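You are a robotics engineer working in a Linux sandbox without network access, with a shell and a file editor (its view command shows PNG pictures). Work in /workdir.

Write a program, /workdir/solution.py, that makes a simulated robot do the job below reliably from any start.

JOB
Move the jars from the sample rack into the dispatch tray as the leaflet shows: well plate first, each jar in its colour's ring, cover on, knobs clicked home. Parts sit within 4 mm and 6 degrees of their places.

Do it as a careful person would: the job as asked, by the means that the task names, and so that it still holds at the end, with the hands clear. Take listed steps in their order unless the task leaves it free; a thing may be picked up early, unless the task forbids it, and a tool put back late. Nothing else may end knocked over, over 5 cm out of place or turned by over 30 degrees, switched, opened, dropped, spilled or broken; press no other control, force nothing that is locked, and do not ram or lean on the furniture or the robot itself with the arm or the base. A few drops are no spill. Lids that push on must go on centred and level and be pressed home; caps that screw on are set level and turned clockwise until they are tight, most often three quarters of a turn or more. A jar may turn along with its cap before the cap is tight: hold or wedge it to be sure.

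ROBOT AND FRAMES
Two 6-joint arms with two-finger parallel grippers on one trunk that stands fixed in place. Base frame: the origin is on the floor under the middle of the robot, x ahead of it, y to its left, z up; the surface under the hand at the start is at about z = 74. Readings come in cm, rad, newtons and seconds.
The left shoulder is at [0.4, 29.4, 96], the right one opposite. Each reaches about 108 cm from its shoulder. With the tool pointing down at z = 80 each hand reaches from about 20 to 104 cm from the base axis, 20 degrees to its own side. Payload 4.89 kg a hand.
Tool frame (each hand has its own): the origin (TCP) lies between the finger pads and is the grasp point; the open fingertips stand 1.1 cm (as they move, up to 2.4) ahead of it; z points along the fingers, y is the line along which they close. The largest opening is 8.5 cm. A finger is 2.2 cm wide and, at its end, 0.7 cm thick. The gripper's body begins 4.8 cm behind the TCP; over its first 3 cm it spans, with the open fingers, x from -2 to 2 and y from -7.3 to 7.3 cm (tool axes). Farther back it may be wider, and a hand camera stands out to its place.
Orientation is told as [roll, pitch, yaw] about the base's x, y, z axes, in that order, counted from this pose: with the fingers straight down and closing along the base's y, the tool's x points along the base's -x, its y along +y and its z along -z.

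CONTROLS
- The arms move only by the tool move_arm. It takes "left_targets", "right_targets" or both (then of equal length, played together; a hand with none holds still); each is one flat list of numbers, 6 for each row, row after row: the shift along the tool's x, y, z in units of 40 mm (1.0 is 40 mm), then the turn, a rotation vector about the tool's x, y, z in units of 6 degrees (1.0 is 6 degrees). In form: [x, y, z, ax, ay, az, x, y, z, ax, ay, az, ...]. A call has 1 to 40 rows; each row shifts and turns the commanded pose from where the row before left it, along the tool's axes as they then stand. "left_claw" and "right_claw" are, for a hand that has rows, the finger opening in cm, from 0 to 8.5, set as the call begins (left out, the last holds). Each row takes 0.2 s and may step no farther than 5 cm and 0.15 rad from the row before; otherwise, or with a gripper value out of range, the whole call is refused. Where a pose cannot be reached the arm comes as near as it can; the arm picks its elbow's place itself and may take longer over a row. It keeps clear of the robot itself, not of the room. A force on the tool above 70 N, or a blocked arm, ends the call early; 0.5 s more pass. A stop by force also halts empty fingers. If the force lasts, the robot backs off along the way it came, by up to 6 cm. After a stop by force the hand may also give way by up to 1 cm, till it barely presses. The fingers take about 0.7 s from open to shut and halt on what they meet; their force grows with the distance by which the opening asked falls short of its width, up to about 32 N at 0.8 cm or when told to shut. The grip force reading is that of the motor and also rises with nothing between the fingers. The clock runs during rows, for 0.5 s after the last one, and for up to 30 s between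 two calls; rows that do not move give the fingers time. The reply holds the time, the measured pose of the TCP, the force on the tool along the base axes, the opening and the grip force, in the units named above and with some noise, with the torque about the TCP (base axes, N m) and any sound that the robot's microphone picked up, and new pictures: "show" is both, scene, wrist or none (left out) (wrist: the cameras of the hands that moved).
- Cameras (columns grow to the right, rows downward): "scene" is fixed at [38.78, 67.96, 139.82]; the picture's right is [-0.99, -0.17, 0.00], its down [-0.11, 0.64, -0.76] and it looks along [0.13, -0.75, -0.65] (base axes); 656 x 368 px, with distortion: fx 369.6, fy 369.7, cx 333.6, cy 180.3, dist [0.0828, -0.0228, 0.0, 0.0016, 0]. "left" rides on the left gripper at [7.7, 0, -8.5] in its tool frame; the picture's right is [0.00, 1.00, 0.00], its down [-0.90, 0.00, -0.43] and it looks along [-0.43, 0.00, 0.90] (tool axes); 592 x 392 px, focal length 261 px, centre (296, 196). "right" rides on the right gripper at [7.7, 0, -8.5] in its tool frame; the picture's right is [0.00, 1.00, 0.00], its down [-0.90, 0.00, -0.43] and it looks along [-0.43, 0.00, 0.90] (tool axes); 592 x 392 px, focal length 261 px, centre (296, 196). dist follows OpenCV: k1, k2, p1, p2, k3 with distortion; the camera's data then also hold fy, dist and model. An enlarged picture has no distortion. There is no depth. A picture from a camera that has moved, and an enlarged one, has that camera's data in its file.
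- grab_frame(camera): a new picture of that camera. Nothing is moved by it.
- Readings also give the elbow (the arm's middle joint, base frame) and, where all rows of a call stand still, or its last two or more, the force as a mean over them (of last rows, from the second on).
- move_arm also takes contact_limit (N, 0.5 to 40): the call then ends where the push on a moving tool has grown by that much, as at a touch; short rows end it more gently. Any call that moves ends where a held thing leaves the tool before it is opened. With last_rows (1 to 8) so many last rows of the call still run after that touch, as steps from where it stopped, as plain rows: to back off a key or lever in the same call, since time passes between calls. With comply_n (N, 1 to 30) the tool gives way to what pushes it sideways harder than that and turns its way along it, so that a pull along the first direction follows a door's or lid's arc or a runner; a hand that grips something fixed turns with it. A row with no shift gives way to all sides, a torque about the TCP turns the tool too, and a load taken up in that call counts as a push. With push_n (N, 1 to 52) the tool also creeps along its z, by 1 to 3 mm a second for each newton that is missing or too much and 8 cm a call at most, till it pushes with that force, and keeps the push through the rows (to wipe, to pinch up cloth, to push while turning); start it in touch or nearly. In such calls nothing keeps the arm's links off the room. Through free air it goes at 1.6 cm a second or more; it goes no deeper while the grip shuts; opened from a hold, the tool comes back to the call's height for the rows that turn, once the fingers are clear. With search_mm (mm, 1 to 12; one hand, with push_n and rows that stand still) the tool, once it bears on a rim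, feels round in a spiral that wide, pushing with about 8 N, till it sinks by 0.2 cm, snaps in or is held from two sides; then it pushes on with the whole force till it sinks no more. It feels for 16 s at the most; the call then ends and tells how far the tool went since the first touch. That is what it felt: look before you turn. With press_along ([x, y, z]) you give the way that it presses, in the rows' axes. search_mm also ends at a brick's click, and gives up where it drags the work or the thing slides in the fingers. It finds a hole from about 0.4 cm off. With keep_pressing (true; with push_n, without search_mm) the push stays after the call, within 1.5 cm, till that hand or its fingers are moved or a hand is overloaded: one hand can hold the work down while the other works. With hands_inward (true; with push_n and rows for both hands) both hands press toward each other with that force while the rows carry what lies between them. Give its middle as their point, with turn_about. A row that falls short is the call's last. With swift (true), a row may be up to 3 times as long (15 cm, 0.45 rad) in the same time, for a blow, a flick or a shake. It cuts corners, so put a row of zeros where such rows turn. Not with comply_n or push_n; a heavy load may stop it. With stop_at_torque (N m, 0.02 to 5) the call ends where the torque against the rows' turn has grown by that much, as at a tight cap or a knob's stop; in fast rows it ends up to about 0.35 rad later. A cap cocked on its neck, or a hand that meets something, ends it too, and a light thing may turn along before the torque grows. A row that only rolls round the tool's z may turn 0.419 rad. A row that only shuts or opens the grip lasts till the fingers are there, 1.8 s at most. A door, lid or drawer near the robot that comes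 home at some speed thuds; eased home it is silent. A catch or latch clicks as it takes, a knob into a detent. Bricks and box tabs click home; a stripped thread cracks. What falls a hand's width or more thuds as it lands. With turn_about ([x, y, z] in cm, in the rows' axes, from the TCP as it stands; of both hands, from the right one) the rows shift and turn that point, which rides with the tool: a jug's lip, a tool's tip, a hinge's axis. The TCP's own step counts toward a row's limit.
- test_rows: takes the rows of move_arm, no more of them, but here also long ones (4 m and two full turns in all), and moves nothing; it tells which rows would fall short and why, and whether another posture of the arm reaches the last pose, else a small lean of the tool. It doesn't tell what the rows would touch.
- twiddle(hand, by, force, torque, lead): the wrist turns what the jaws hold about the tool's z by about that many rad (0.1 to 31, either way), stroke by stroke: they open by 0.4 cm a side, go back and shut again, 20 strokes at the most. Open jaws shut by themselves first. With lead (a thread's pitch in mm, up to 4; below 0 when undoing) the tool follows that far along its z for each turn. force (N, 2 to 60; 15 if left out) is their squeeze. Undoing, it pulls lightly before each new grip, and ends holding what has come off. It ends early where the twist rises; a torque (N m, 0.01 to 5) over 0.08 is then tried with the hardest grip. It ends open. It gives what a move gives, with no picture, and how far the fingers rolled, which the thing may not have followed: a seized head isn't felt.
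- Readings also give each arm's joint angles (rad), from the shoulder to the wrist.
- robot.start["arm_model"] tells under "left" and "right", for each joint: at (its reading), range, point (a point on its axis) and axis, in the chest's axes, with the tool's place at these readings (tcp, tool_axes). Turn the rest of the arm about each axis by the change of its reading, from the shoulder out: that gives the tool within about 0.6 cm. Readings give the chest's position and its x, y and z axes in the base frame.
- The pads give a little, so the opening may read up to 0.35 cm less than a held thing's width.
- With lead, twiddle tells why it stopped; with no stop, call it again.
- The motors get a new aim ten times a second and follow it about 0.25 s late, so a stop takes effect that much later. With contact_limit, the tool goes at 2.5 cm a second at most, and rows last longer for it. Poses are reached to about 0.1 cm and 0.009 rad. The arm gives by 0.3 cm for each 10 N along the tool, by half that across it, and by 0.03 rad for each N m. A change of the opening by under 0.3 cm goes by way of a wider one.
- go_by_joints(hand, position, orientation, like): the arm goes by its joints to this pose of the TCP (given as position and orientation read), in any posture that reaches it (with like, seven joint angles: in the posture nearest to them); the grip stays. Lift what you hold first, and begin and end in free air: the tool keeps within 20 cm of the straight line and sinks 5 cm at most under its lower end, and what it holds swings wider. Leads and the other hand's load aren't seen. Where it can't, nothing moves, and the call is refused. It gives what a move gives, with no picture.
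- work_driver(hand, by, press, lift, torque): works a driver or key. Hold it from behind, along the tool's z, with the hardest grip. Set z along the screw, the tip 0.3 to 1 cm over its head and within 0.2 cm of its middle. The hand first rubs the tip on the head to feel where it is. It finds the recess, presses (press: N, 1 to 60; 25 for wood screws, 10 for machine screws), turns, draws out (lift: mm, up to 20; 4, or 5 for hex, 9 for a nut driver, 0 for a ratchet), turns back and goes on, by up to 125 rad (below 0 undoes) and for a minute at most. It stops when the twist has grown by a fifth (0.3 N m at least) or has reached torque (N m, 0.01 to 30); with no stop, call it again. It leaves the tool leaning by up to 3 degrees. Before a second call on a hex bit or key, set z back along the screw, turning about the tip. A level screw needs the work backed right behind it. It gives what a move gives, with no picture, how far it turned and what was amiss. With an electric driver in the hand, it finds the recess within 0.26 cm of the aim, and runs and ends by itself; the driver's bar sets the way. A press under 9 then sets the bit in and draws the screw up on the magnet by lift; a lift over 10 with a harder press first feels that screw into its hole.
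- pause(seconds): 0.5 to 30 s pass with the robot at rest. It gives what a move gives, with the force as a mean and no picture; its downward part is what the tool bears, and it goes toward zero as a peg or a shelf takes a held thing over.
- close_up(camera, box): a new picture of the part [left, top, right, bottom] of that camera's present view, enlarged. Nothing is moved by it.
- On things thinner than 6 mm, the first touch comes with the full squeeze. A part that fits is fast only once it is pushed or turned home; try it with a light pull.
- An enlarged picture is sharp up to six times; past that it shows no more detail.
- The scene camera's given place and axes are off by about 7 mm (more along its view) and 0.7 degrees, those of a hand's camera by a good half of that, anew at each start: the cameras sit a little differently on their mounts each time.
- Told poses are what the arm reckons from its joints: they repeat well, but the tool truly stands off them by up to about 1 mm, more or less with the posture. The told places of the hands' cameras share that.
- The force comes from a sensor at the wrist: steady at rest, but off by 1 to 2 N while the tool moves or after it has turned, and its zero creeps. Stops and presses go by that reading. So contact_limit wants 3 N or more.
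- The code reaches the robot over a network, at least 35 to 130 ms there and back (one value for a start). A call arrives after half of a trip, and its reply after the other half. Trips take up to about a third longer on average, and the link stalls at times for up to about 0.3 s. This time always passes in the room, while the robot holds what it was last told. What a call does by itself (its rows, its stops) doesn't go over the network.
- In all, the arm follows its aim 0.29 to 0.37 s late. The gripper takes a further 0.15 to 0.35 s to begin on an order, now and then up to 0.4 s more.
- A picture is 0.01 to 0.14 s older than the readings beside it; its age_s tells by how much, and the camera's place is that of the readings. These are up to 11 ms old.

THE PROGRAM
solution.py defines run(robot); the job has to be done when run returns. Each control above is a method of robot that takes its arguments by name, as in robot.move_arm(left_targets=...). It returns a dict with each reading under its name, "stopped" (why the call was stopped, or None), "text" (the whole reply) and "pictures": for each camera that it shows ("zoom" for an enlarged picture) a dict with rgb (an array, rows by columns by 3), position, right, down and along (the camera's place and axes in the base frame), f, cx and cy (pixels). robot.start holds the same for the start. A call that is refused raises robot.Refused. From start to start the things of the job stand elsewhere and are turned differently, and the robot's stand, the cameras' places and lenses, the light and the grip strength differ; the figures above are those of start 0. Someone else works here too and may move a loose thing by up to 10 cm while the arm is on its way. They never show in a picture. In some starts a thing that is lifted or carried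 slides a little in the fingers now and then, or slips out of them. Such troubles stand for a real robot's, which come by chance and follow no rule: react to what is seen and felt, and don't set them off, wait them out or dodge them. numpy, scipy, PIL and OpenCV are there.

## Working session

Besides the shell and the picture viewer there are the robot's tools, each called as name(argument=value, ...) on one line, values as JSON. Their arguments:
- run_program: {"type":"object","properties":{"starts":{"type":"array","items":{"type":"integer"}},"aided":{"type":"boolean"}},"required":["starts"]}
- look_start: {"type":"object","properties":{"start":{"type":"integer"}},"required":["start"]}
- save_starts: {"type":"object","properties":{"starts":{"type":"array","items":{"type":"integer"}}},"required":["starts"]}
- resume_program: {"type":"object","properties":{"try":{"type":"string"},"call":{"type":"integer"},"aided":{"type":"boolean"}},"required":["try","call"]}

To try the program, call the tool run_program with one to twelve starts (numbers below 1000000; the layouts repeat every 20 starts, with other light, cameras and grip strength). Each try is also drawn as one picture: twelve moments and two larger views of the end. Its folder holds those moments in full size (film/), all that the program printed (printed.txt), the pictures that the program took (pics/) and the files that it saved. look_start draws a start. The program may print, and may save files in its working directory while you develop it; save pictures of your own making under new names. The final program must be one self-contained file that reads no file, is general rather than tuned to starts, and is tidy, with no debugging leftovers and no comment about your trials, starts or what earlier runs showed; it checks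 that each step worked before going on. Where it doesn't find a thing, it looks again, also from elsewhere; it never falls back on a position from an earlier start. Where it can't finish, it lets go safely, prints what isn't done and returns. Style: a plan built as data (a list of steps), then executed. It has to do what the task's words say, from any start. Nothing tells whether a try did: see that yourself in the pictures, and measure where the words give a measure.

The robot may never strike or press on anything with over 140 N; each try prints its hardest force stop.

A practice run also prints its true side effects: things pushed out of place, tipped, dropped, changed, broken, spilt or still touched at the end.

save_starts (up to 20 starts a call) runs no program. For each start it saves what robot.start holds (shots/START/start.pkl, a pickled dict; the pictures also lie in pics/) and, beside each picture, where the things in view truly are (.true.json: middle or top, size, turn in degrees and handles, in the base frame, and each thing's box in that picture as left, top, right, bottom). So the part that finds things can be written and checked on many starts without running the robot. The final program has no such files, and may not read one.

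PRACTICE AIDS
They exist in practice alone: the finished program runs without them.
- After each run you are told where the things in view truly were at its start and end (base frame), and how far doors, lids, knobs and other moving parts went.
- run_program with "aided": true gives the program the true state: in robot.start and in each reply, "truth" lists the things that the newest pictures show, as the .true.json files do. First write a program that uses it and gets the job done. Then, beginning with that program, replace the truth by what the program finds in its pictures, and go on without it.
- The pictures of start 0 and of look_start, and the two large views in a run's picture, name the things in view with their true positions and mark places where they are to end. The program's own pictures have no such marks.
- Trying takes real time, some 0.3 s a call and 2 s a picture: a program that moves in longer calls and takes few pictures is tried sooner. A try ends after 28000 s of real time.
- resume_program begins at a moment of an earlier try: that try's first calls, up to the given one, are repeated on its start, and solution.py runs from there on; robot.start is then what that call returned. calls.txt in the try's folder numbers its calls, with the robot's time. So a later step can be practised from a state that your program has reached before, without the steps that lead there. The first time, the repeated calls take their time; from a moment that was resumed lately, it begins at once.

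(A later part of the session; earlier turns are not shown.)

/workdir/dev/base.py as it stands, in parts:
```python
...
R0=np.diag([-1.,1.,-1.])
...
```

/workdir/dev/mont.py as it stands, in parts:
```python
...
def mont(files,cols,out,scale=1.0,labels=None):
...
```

View /workdir/view/a.png

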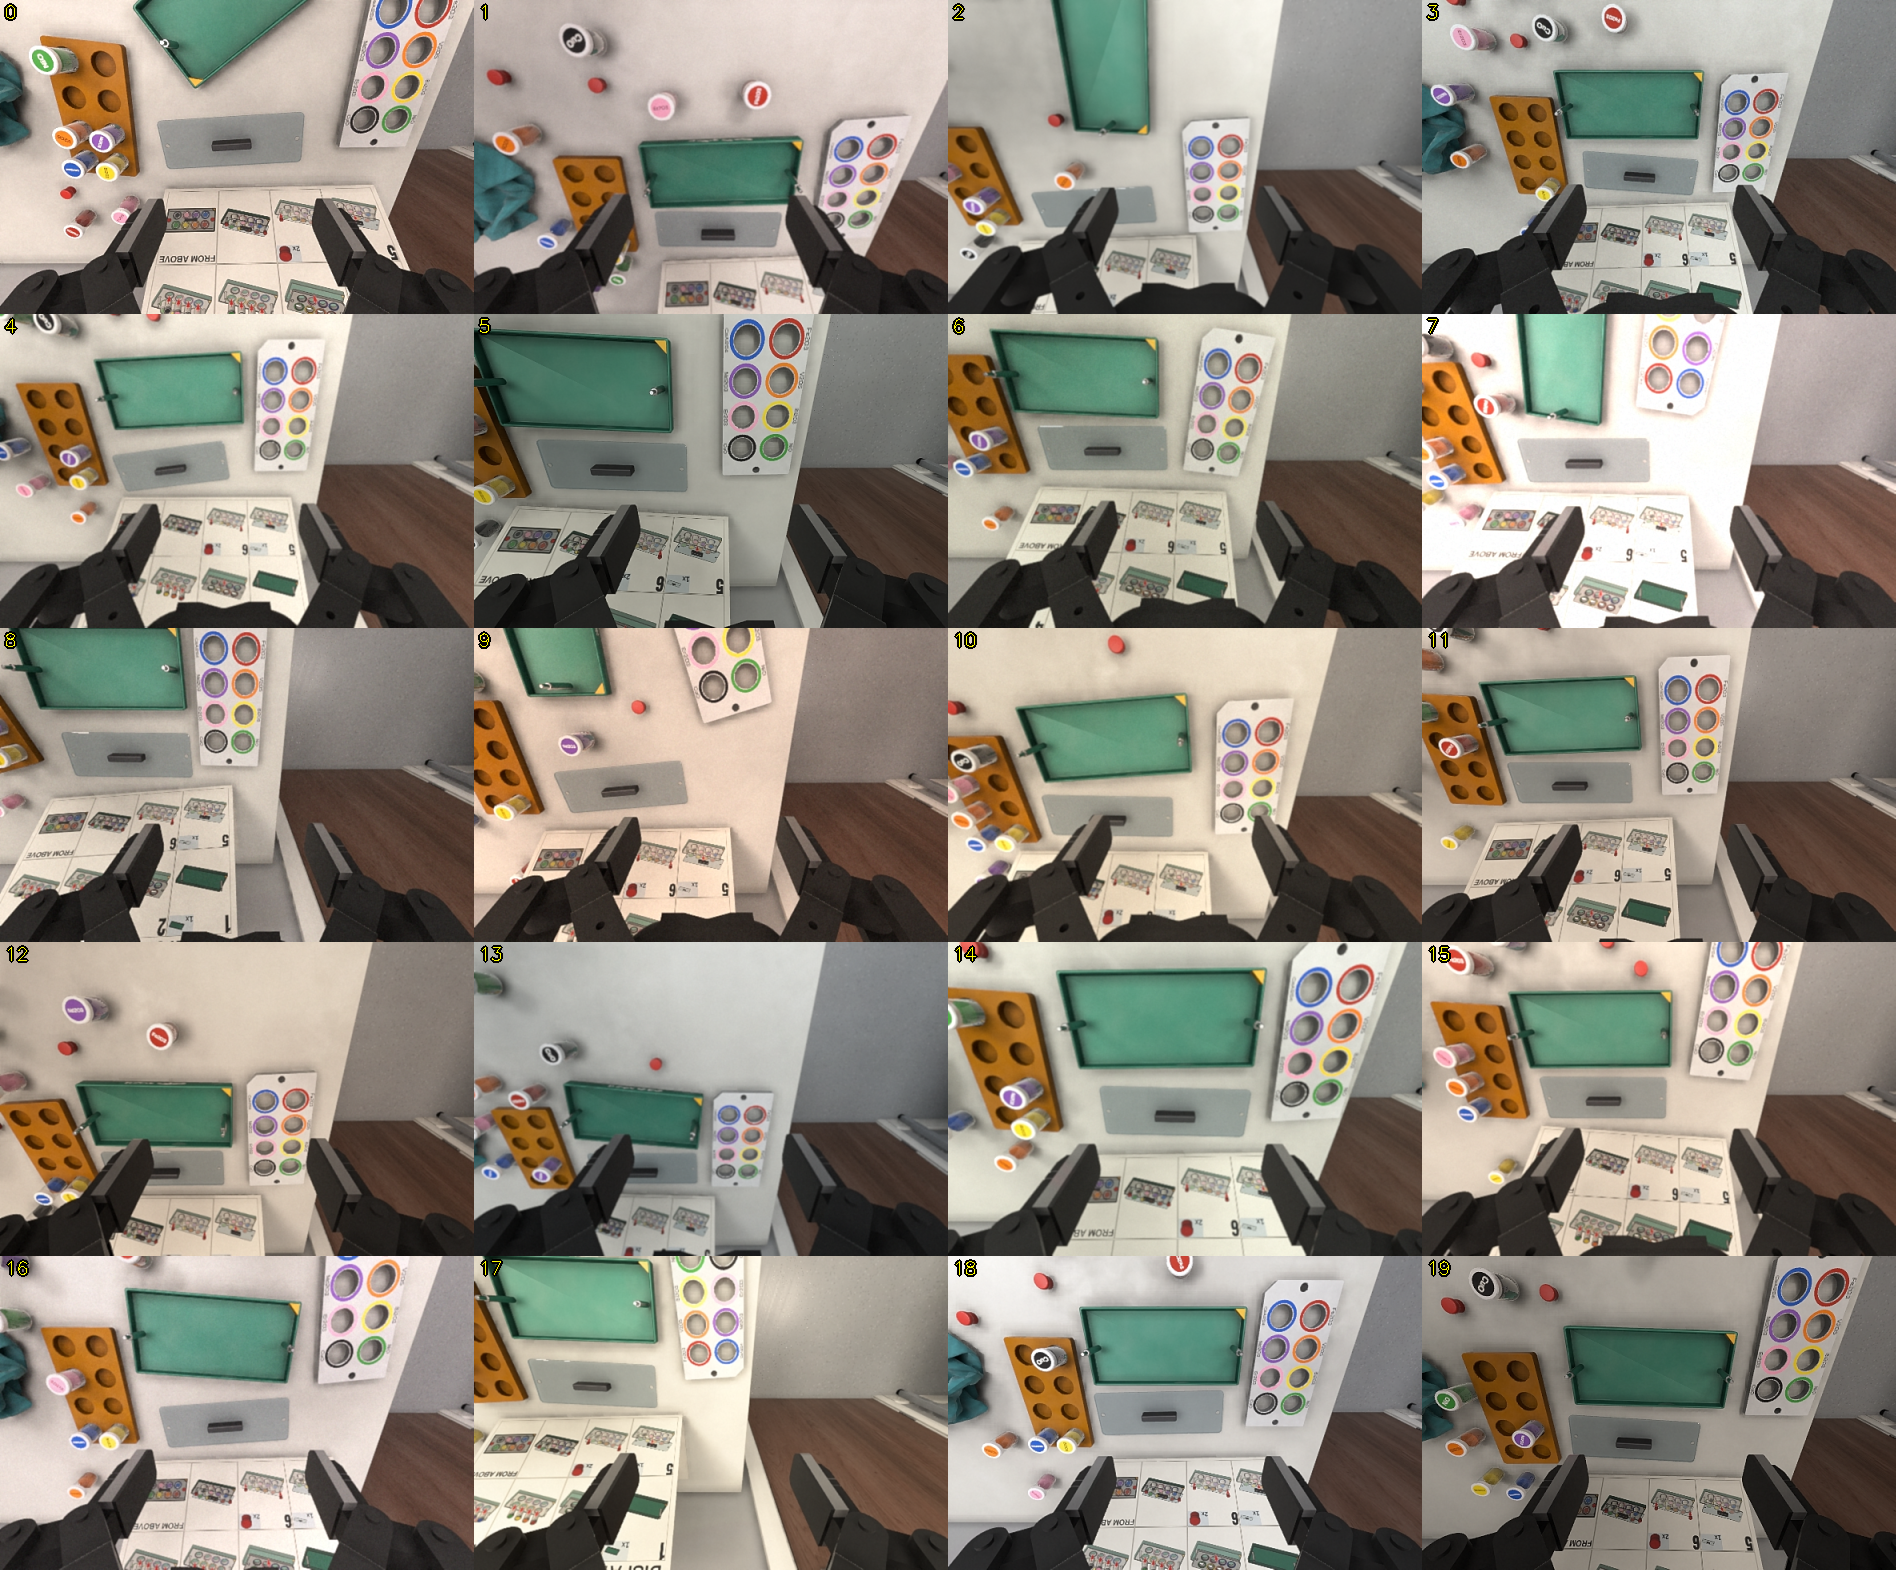

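```bash
cd /workdir; cat > dev/v0.py <<'E'
import numpy as np, cv2, pickle
from scipy.spatial.transform import Rotation as Rot
from scipy.optimize import least_squares
from scipy import ndimage as ndi
class View:
    def __init__(s,pic,m=np.zeros(6)):
        s.rgb=pic['rgb'].astype(np.float32);s.f=pic['f'];s.c=np.array([pic['cx'],pic['cy']])-0.5
        A=np.stack([pic['right'],pic['down'],pic['along']],1);u,_,vt=np.linalg.svd(A);s.R0=u@vt;s.p0=np.array(pic['position']);s.mount(m)
    def mount(s,m):
        s.p=s.p0+s.R0@m[:3];s.R=s.R0@Rot.from_rotvec(m[3:6]).as_matrix();return s
    def px(s,P):
        d=(np.asarray(P)-s.p)@s.R;return s.c+s.f*d[...,:2]/d[...,2:]
    def ray(s,uv):
        d=(np.asarray(uv,float)-s.c)/s.f;return np.concatenate([d,np.ones_like(d[...,:1])],-1)@s.R.T
    def onto(s,uv,z):
        d=s.ray(uv);return s.p+d*(z-s.p[2])/d[...,2:]
    def sample(s,P):
        uv=s.px(P).astype(np.float32)
        return cv2.remap(s.rgb,uv[...,0],uv[...,1],cv2.INTER_CUBIC,borderValue=(np.nan,)*3)
    def ortho(s,c,yaw,w,h,res):
        x,y=np.meshgrid(np.arange(-w/2,w/2+1e-6,res),np.arange(h/2,-h/2-1e-6,-res))
        a=np.array([np.cos(yaw),np.sin(yaw),0]);b=np.array([-a[1],a[0],0])
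        return np.nan_to_num(s.sample(np.asarray(c)+x[...,None]*a+y[...,None]*b)).clip(0,255).astype(np.uint8)
def circle(v,c,r,w,n=48):
    a=np.arange(n)*2*np.pi/n;N=np.stack([np.cos(a),np.sin(a),0*a],1);t=np.linspace(-w,w,61)
    pr=v.sample(c+N[:,None]*(r+t)[None,:,None]);ok=np.isfinite(pr).all((1,2))
    if ok.sum()<n*.8:return None
    pix=np.linalg.norm(c-v.p)/v.f
    g=np.linalg.norm(ndi.gaussian_filter1d(np.nan_to_num(pr),max(1,pix/(t[1]-t[0])),axis=1,order=1,mode='nearest'),axis=2)
    k=g[:,1:-1].argmax(1)+1;i=np.arange(n);a0,a1,a2=g[i,k-1],g[i,k],g[i,k+1]
    e=t[k]+np.clip(0.5*(a0-a2)/(a0-2*a1+a2-1e-9),-1,1)*(t[1]-t[0])
    Q=(N*(r+e)[:,None])[ok,:2]
    f=least_squares(lambda x:np.linalg.norm(Q-x[:2],axis=1)-x[2],[0,0,r],loss='cauchy',f_scale=0.02)
    return c+[f.x[0],f.x[1],0],f.x[2],np.median(abs(f.fun))
def load(p,m=np.zeros(6)):return View(pickle.load(open(p,'rb')),m)
E
cat > dev/m1.py <<'E'
import sys;sys.path.insert(0,'dev')
from v0 import *;from mont import mont
d='runs/003_start0/'
V=[load(d+f'P{i}z.pkl') for i in range(10)]
mont([v.ortho([54.2,27.4,75.4],np.radians(1),30,16,0.05)[...,::-1] for v in V],3,'view/a.png')
mont([d+f'T{i}{s}.png' for i in (0,5) for s in ('z','e1','c')]+[d+f'G{w}.png' for w in (8.5,6,4,2,0)],3,'view/b.png')
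E
python3 dev/m1.py
```

```text
(no output)
```

View /workdir/view/a.png

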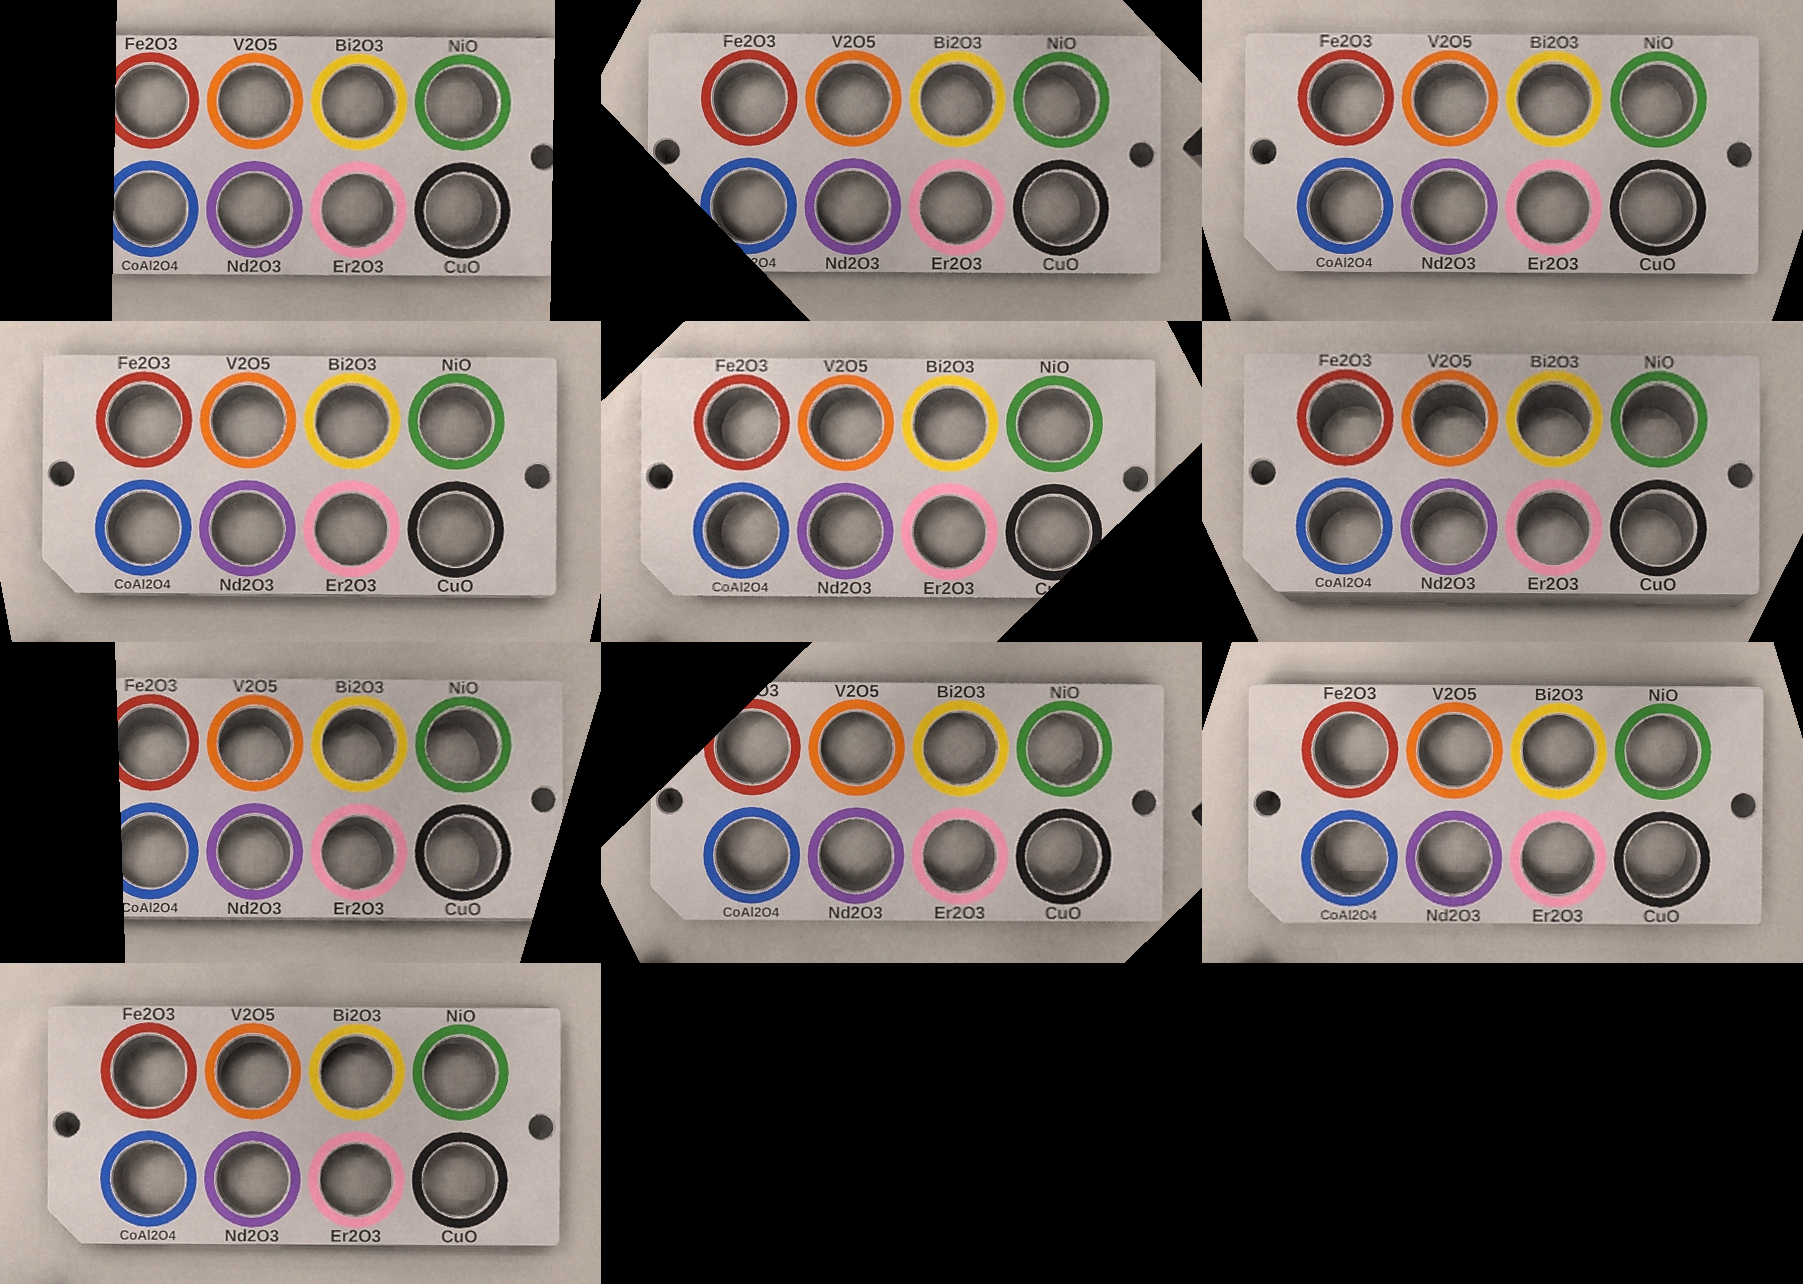

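View /workdir/view/b.png

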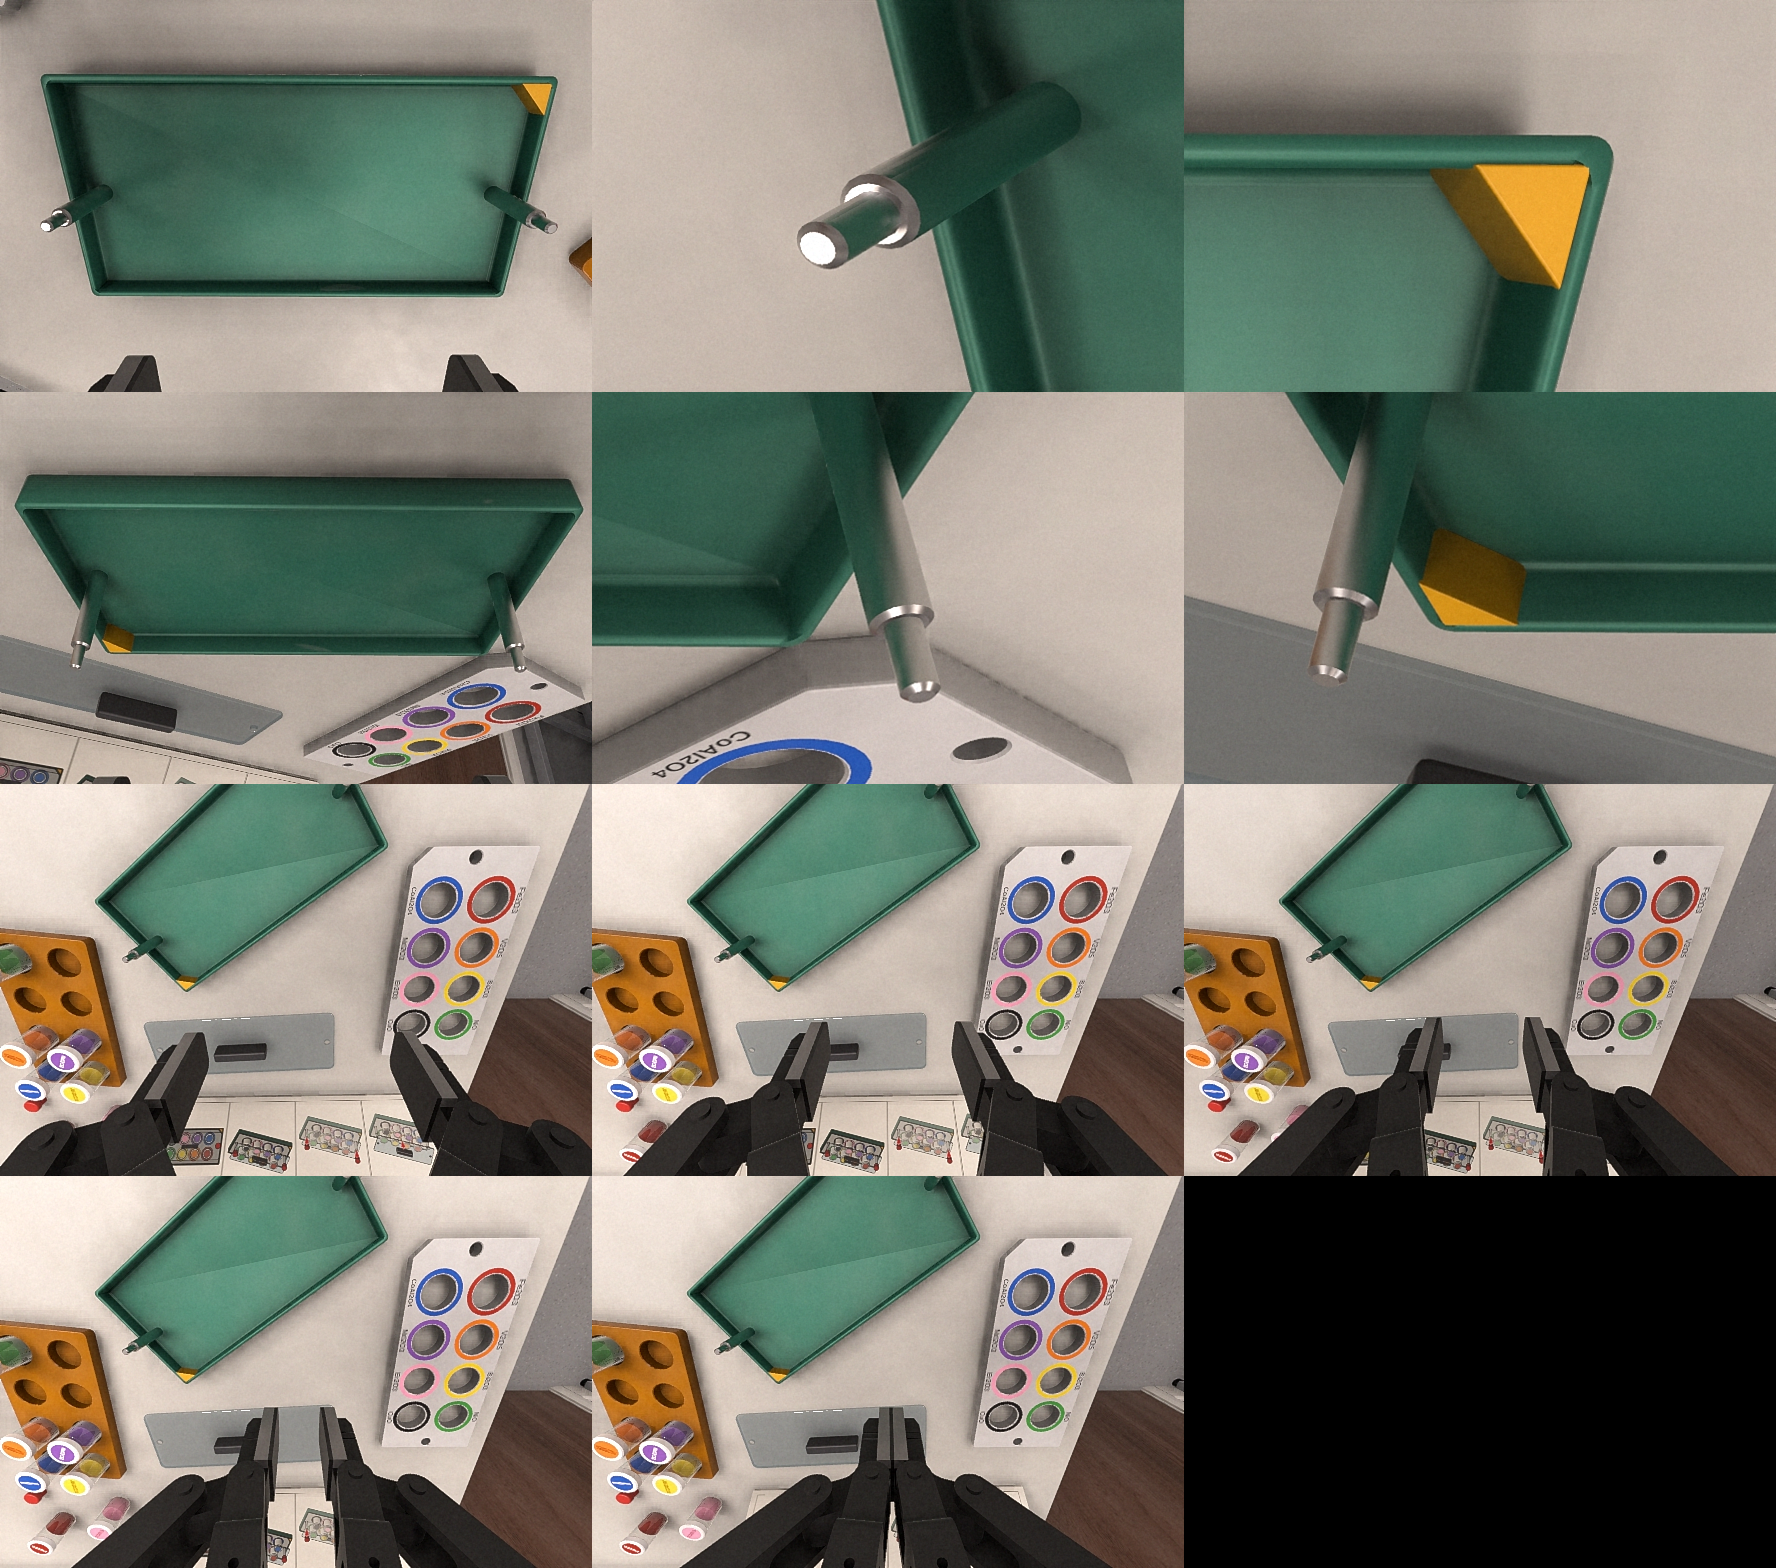

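```bash
cd /workdir; cat > dev/m2.py <<'E'
import sys;sys.path.insert(0,'dev')
from v0 import *;from mont import mont
np.set_printoptions(precision=4,suppress=True,linewidth=150)
d='runs/003_start0/'
V=[load(d+f'P{i}{z}.pkl') for i in range(10) for z in ('z','')]
G=np.array([[i-1.5,j,0] for j in(.5,-.5) for i in range(4)])
def pts(x):
    return x[6:9]+Rot.from_rotvec([x[14],x[15],0]).apply(Rot.from_rotvec([0,0,x[9]]).apply(G*[x[10],x[11],1]))
x=np.r_[np.zeros(6),54.2,27.4,75.4,0.01,5.2,5.4,0,0,0,0]
for free in ([0,1,2,3,4,5,6,7,9],)*2+([0,1,2,3,4,5,6,7,8,9],[0,1,2,3,4,5,6,7,8,9,10,11],[0,1,2,3,4,5,6,7,8,9,10,11,12,13,14,15]):
    obs=[]
    for k,v in enumerate(V):
        v.mount(x)
        for i,P in enumerate(pts(x)):
            r=circle(v,P,2.45,0.25)
            if r: r=circle(v,r[0],2.4,0.18)
            if r and r[2]<0.03: obs.append((k,i,v.px(r[0]),r[1],r[2]))
    def res(y):
        z=x.copy();z[free]=y;P=pts(z);[v.mount(z) for v in V]
        return np.array([((V[k].px(P[i])-V[k].c)*(1+z[12])+z[13]+V[k].c-uv)*np.linalg.norm(P[i]-V[k].p)/V[k].f for k,i,uv,_,_ in obs]).ravel()
    f=least_squares(res,x[free],loss='soft_l1',f_scale=0.03);x[free]=f.x
    print(len(obs),x,'rms',f.fun.std(),'r',np.median([o[3] for o in obs]),np.median([o[4] for o in obs]))
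    R=f.fun.reshape(-1,2);K=np.array([o[0] for o in obs])
    if len(free) in (9,): m=x.copy()
    if len(free) in (10,16):
        for k in range(len(V)):print(k,R[K==k].mean(0),R[K==k].std(0))
np.save('dev/m0.npy',m)
a=np.array([np.cos(m[9]),np.sin(m[9]),0])
ims=[load(d+f'P{i}e{s}.pkl',m).ortho(m[6:9]+a*s*10.5,m[9],6,6,0.01)[...,::-1].copy() for i in(2,8) for s in (-1,1)]
for im in ims:
    for k in range(0,601,50): im[k,::4]=(0,255,255);im[::4,k]=(0,255,255)
mont(ims,2,'view/a.png')
E
python3 dev/m2.py
```

```text
75 [-0.1361 -0.291  -0.0709 -0.0028 -0.0022  0.0144 54.2718 27.5282 75.4    -0.0024  5.2     5.4     0.      0.      0.      0.    ] rms 0.040138160614325596 r 2.401991176905642 0.0061877149284779165
153 [-0.1259 -0.3107 -0.0769 -0.0034  0.0002  0.0006 54.2733 27.5318 75.4     0.0113  5.2     5.4     0.      0.      0.      0.    ] rms 0.009259286045691097 r 2.3997681358277796 0.006278648563167399
153 [-0.1228 -0.3096 -0.0817 -0.0034  0.      0.0008 54.2738 27.5313 75.405   0.011   5.2     5.4     0.      0.      0.      0.    ] rms 0.009130505427604251 r 2.399452900538261 0.005933343950127901
0 [-0.0027 -0.0089] [0.0018 0.0046]
1 [-0.0023  0.0012] [0.0043 0.0033]
2 [ 0.0097 -0.0006] [0.005  0.0052]
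3 [ 0.0017 -0.0066] [0.0053 0.0051]
4 [ 0.0033 -0.0032] [0.0035 0.002 ]
5 [ 0.0028 -0.0037] [0.0044 0.0043]
6 [ 0.0021 -0.0034] [0.0025 0.0019]
7 [0.0054 0.0027] [0.0051 0.0024]
8 [-0.0174 -0.0009] [0.0047 0.0035]
9 [-0.0192  0.0015] [0.0051 0.0077]
10 [-0.0018 -0.0106] [0.0031 0.0039]
11 [-0.0054 -0.0081] [0.0047 0.0047]
12 [0.0138 0.0103] [0.0024 0.003 ]
13 [0.0145 0.0104] [0.0038 0.004 ]
14 [ 0.0043 -0.0002] [0.0087 0.0099]
15 [ 0.0011 -0.0052] [0.0073 0.0073]
16 [0.0055 0.0092] [0.0057 0.0042]
17 [0.005 0.012] [0.0063 0.0061]
18 [-0.0099 -0.    ] [0.0046 0.0032]
19 [-0.0112  0.0055] [0.0059 0.0024]
153 [-0.1233 -0.3042 -0.1127 -0.0034  0.      0.0008 54.2737 27.5314 75.4051  0.0111  5.2066  5.4077  0.      0.      0.      0.    ] rms 0.009091161545839117 r 2.3994731872252326 0.005913344301955892
153 [-0.1234 -0.3032 -0.1139 -0.0034 -0.0007  0.0044 54.2762 27.5311 75.4058  0.0076  5.2094  5.4094 -0.0004 -0.0291  0.0006  0.0021] rms 0.008655464990952596 r 2.402750220471427 0.005992267708818222
0 [-0.0011 -0.0074] [0.0016 0.0023]
1 [-0.0025  0.0006] [0.0042 0.0028]
2 [ 0.0109 -0.0004] [0.0053 0.0028]
3 [ 0.002  -0.0072] [0.0055 0.0037]
4 [ 0.0042 -0.0033] [0.0047 0.0026]
5 [ 0.0028 -0.0047] [0.0052 0.0047]
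6 [ 0.0034 -0.0015] [0.0032 0.0012]
7 [0.0047 0.0024] [0.0037 0.0042]
8 [-0.016  -0.0004] [0.0045 0.0013]
9 [-0.019   0.0006] [0.0052 0.0065]
10 [-0.003 -0.01 ] [0.0019 0.0019]
11 [-0.0077 -0.0086] [0.0044 0.0031]
12 [0.0141 0.0117] [0.0011 0.0019]
13 [0.0149 0.0109] [0.0023 0.0035]
14 [ 0.0042 -0.0011] [0.0076 0.0046]
15 [ 0.     -0.0067] [0.0057 0.0049]
16 [0.0047 0.0096] [0.0039 0.0034]
17 [0.0035 0.0116] [0.0046 0.0033]
18 [-0.0085  0.0008] [0.0029 0.0025]
19 [-0.011   0.0051] [0.0045 0.0021]
```

View /workdir/view/a.png

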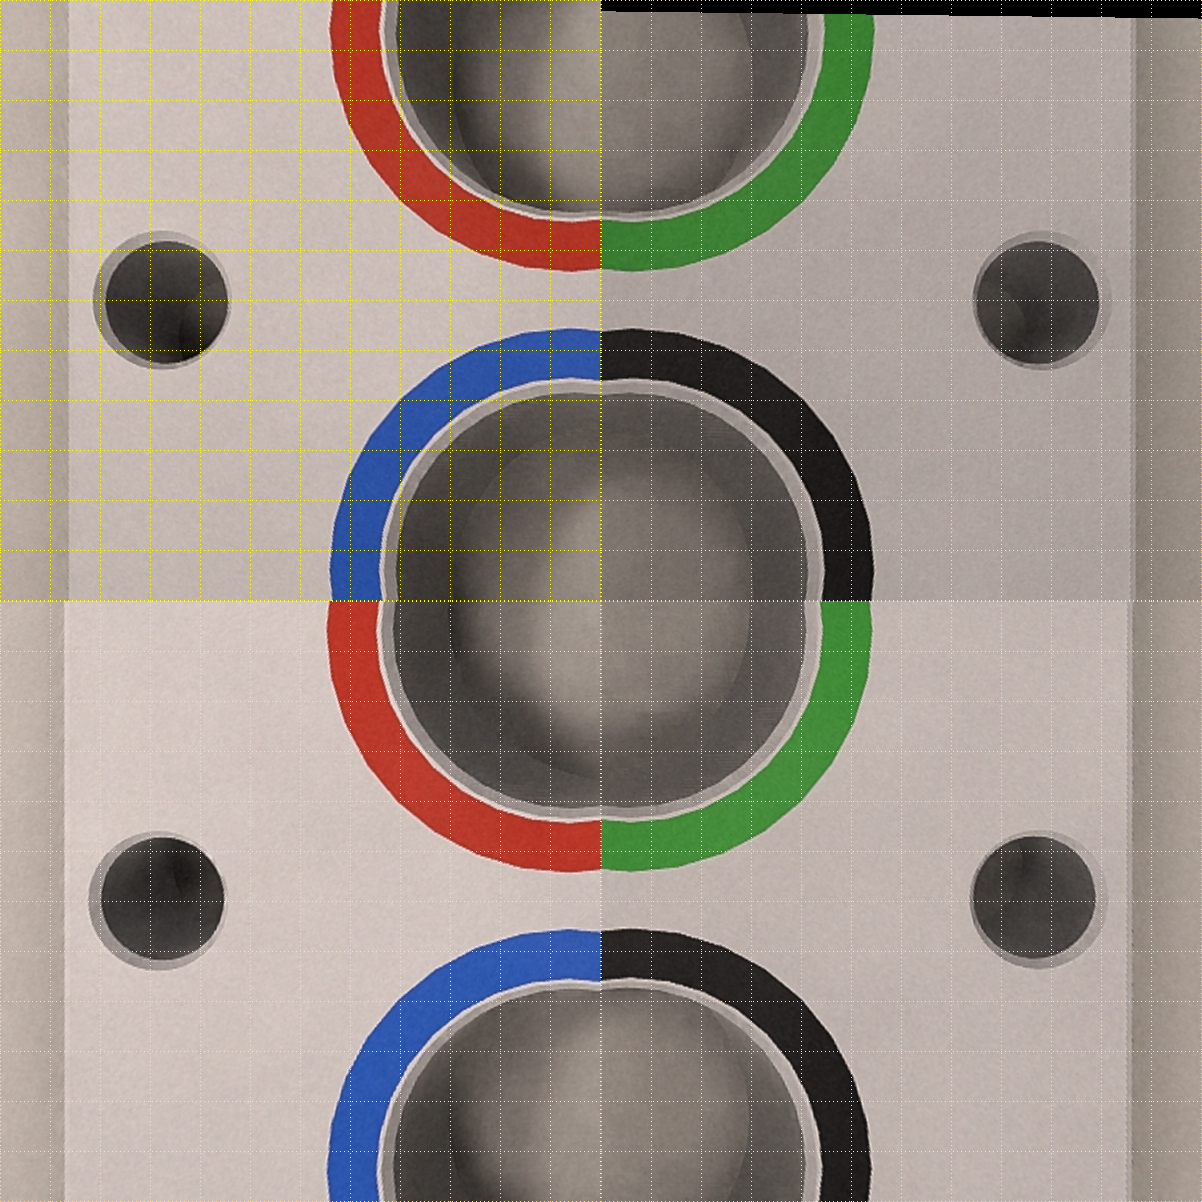

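```bash
cd /workdir; cat > dev/m3.py <<'E'
import sys;sys.path.insert(0,'dev')
from v0 import *;from mont import mont
np.set_printoptions(precision=3,suppress=True,linewidth=150)
d='runs/003_start0/';m=np.load('dev/m0.npy')
def tri(obs):
    A=np.zeros((3,3));b=np.zeros(3)
    L=[]
    for v,uv in obs:
        r=v.ray(uv);r/=np.linalg.norm(r);M=np.eye(3)-np.outer(r,r);A+=M;b+=M@v.p;L.append((M,v.p))
    P=np.linalg.solve(A,b);return P,[round(np.linalg.norm(M@(P-p)),3) for M,p in L]
L=lambda n,d=d:load(d+n+'.pkl',m)
e='runs/002_start0/'
A,r=tri([(L('T0e1'),(819-592,247)),(L('T5e1'),(921-592,693-392)),(L('tray1',e),(1586-1184,250))]);print('pin',A,r)
B,r=tri([(L('T5c'),(1327-1184,677-392)),(L('tray-1',e),(818-592,246)),(L('T0z'),(551,229))]);print('pin',B,r,np.linalg.norm(A-B),(A+B)/2)
print('key',tri([(L('T0c'),(1589-1184,167)),(L('T5c'),(1444-1184,625-392))]))
print('key2',tri([(L('T0c'),(1476-1184,165)),(L('T5c'),(1518-1184,625-392))]))
print('keyfoot',tri([(L('T0c'),(1430-1184,170)),(L('T5c'),(1525-1184,565-392))]))
print('shoulder',tri([(L('T0e1'),(879-592,212)),(L('T5e1'),(902-592,622-392))]))
C=(A+B)/2;a=(A-B)/np.linalg.norm(A-B);a[2]=0;yaw=np.arctan2(a[1],a[0]);print(np.degrees(yaw))
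def grid(im,n):
    im=im[...,::-1].copy()
    for k in range(0,im.shape[0],n): im[k,::4]=(0,255,255)
    for k in range(0,im.shape[1],n): im[::4,k]=(0,255,255)
    return im
b=np.cross([0,0,1],a)
ims=[grid(L('T0c').ortho(np.r_[C[:2],76.0]-12*a-5*b,yaw,6,6,0.01),50)]
ims+=[grid(L('T5c').ortho(np.r_[C[:2],76.0]-12*a-5*b,yaw,6,6,0.01),50)]
ims+=[grid(L('T0e1').ortho(A,yaw,3,3,0.005),20)]
v=L('cover1',e);P=v.onto((390,566-392),74.4);v2=L('cover-1',e);P2=v2.onto((829-592,241),74.4);print(P,P2,np.linalg.norm(P-P2))
ims+=[grid(v.ortho(P,np.radians(94),3,3,0.005),20)]
v=L('cover0',e);ims+=[grid(v.ortho(np.r_[((P+P2)/2)[:2],76.6],np.arctan2(*(P-P2)[1::-1]),12,12,0.02),25)]
v=L('knobz',e);P=v.onto((1505-1184,628-392),75.8);print(P);ims+=[grid(v.ortho(P,0,3,3,0.005),20)]
v=L('jarz',e);P=v.onto((238,1106-784),79.2);print(P);ims+=[grid(v.ortho(P,0,6,6,0.01),50)]
mont(ims,3,'view/a.png')
mont([d+f'T{i}e{s}.png' for i in range(7) for s in (-1,1)],4,'view/b.png',0.75)
E
python3 dev/m3.py
```

```text
pin [37.039 13.62  81.136] [np.float64(0.014), np.float64(0.025), np.float64(0.011)]
pin [50.896 -5.709 81.128] [np.float64(0.006), np.float64(0.012), np.float64(0.01)] 23.782586177407364 [43.968  3.955 81.132]
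key (array([56.556, -3.065, 76.168]), [np.float64(0.025), np.float64(0.025)])
key2 (array([55.692, -1.828, 76.155]), [np.float64(0.008), np.float64(0.008)])
keyfoot (array([55.687, -1.943, 74.695]), [np.float64(0.004), np.float64(0.004)])
shoulder (array([37.045, 13.618, 79.776]), [np.float64(0.013), np.float64(0.013)])
125.63569868527092
[65.756 14.164 74.4  ] [67.28  -9.352 74.4  ] 23.565133170008487
[ 29.241 -18.448  75.8  ]
[ 37.815 -31.556  79.2  ]
```

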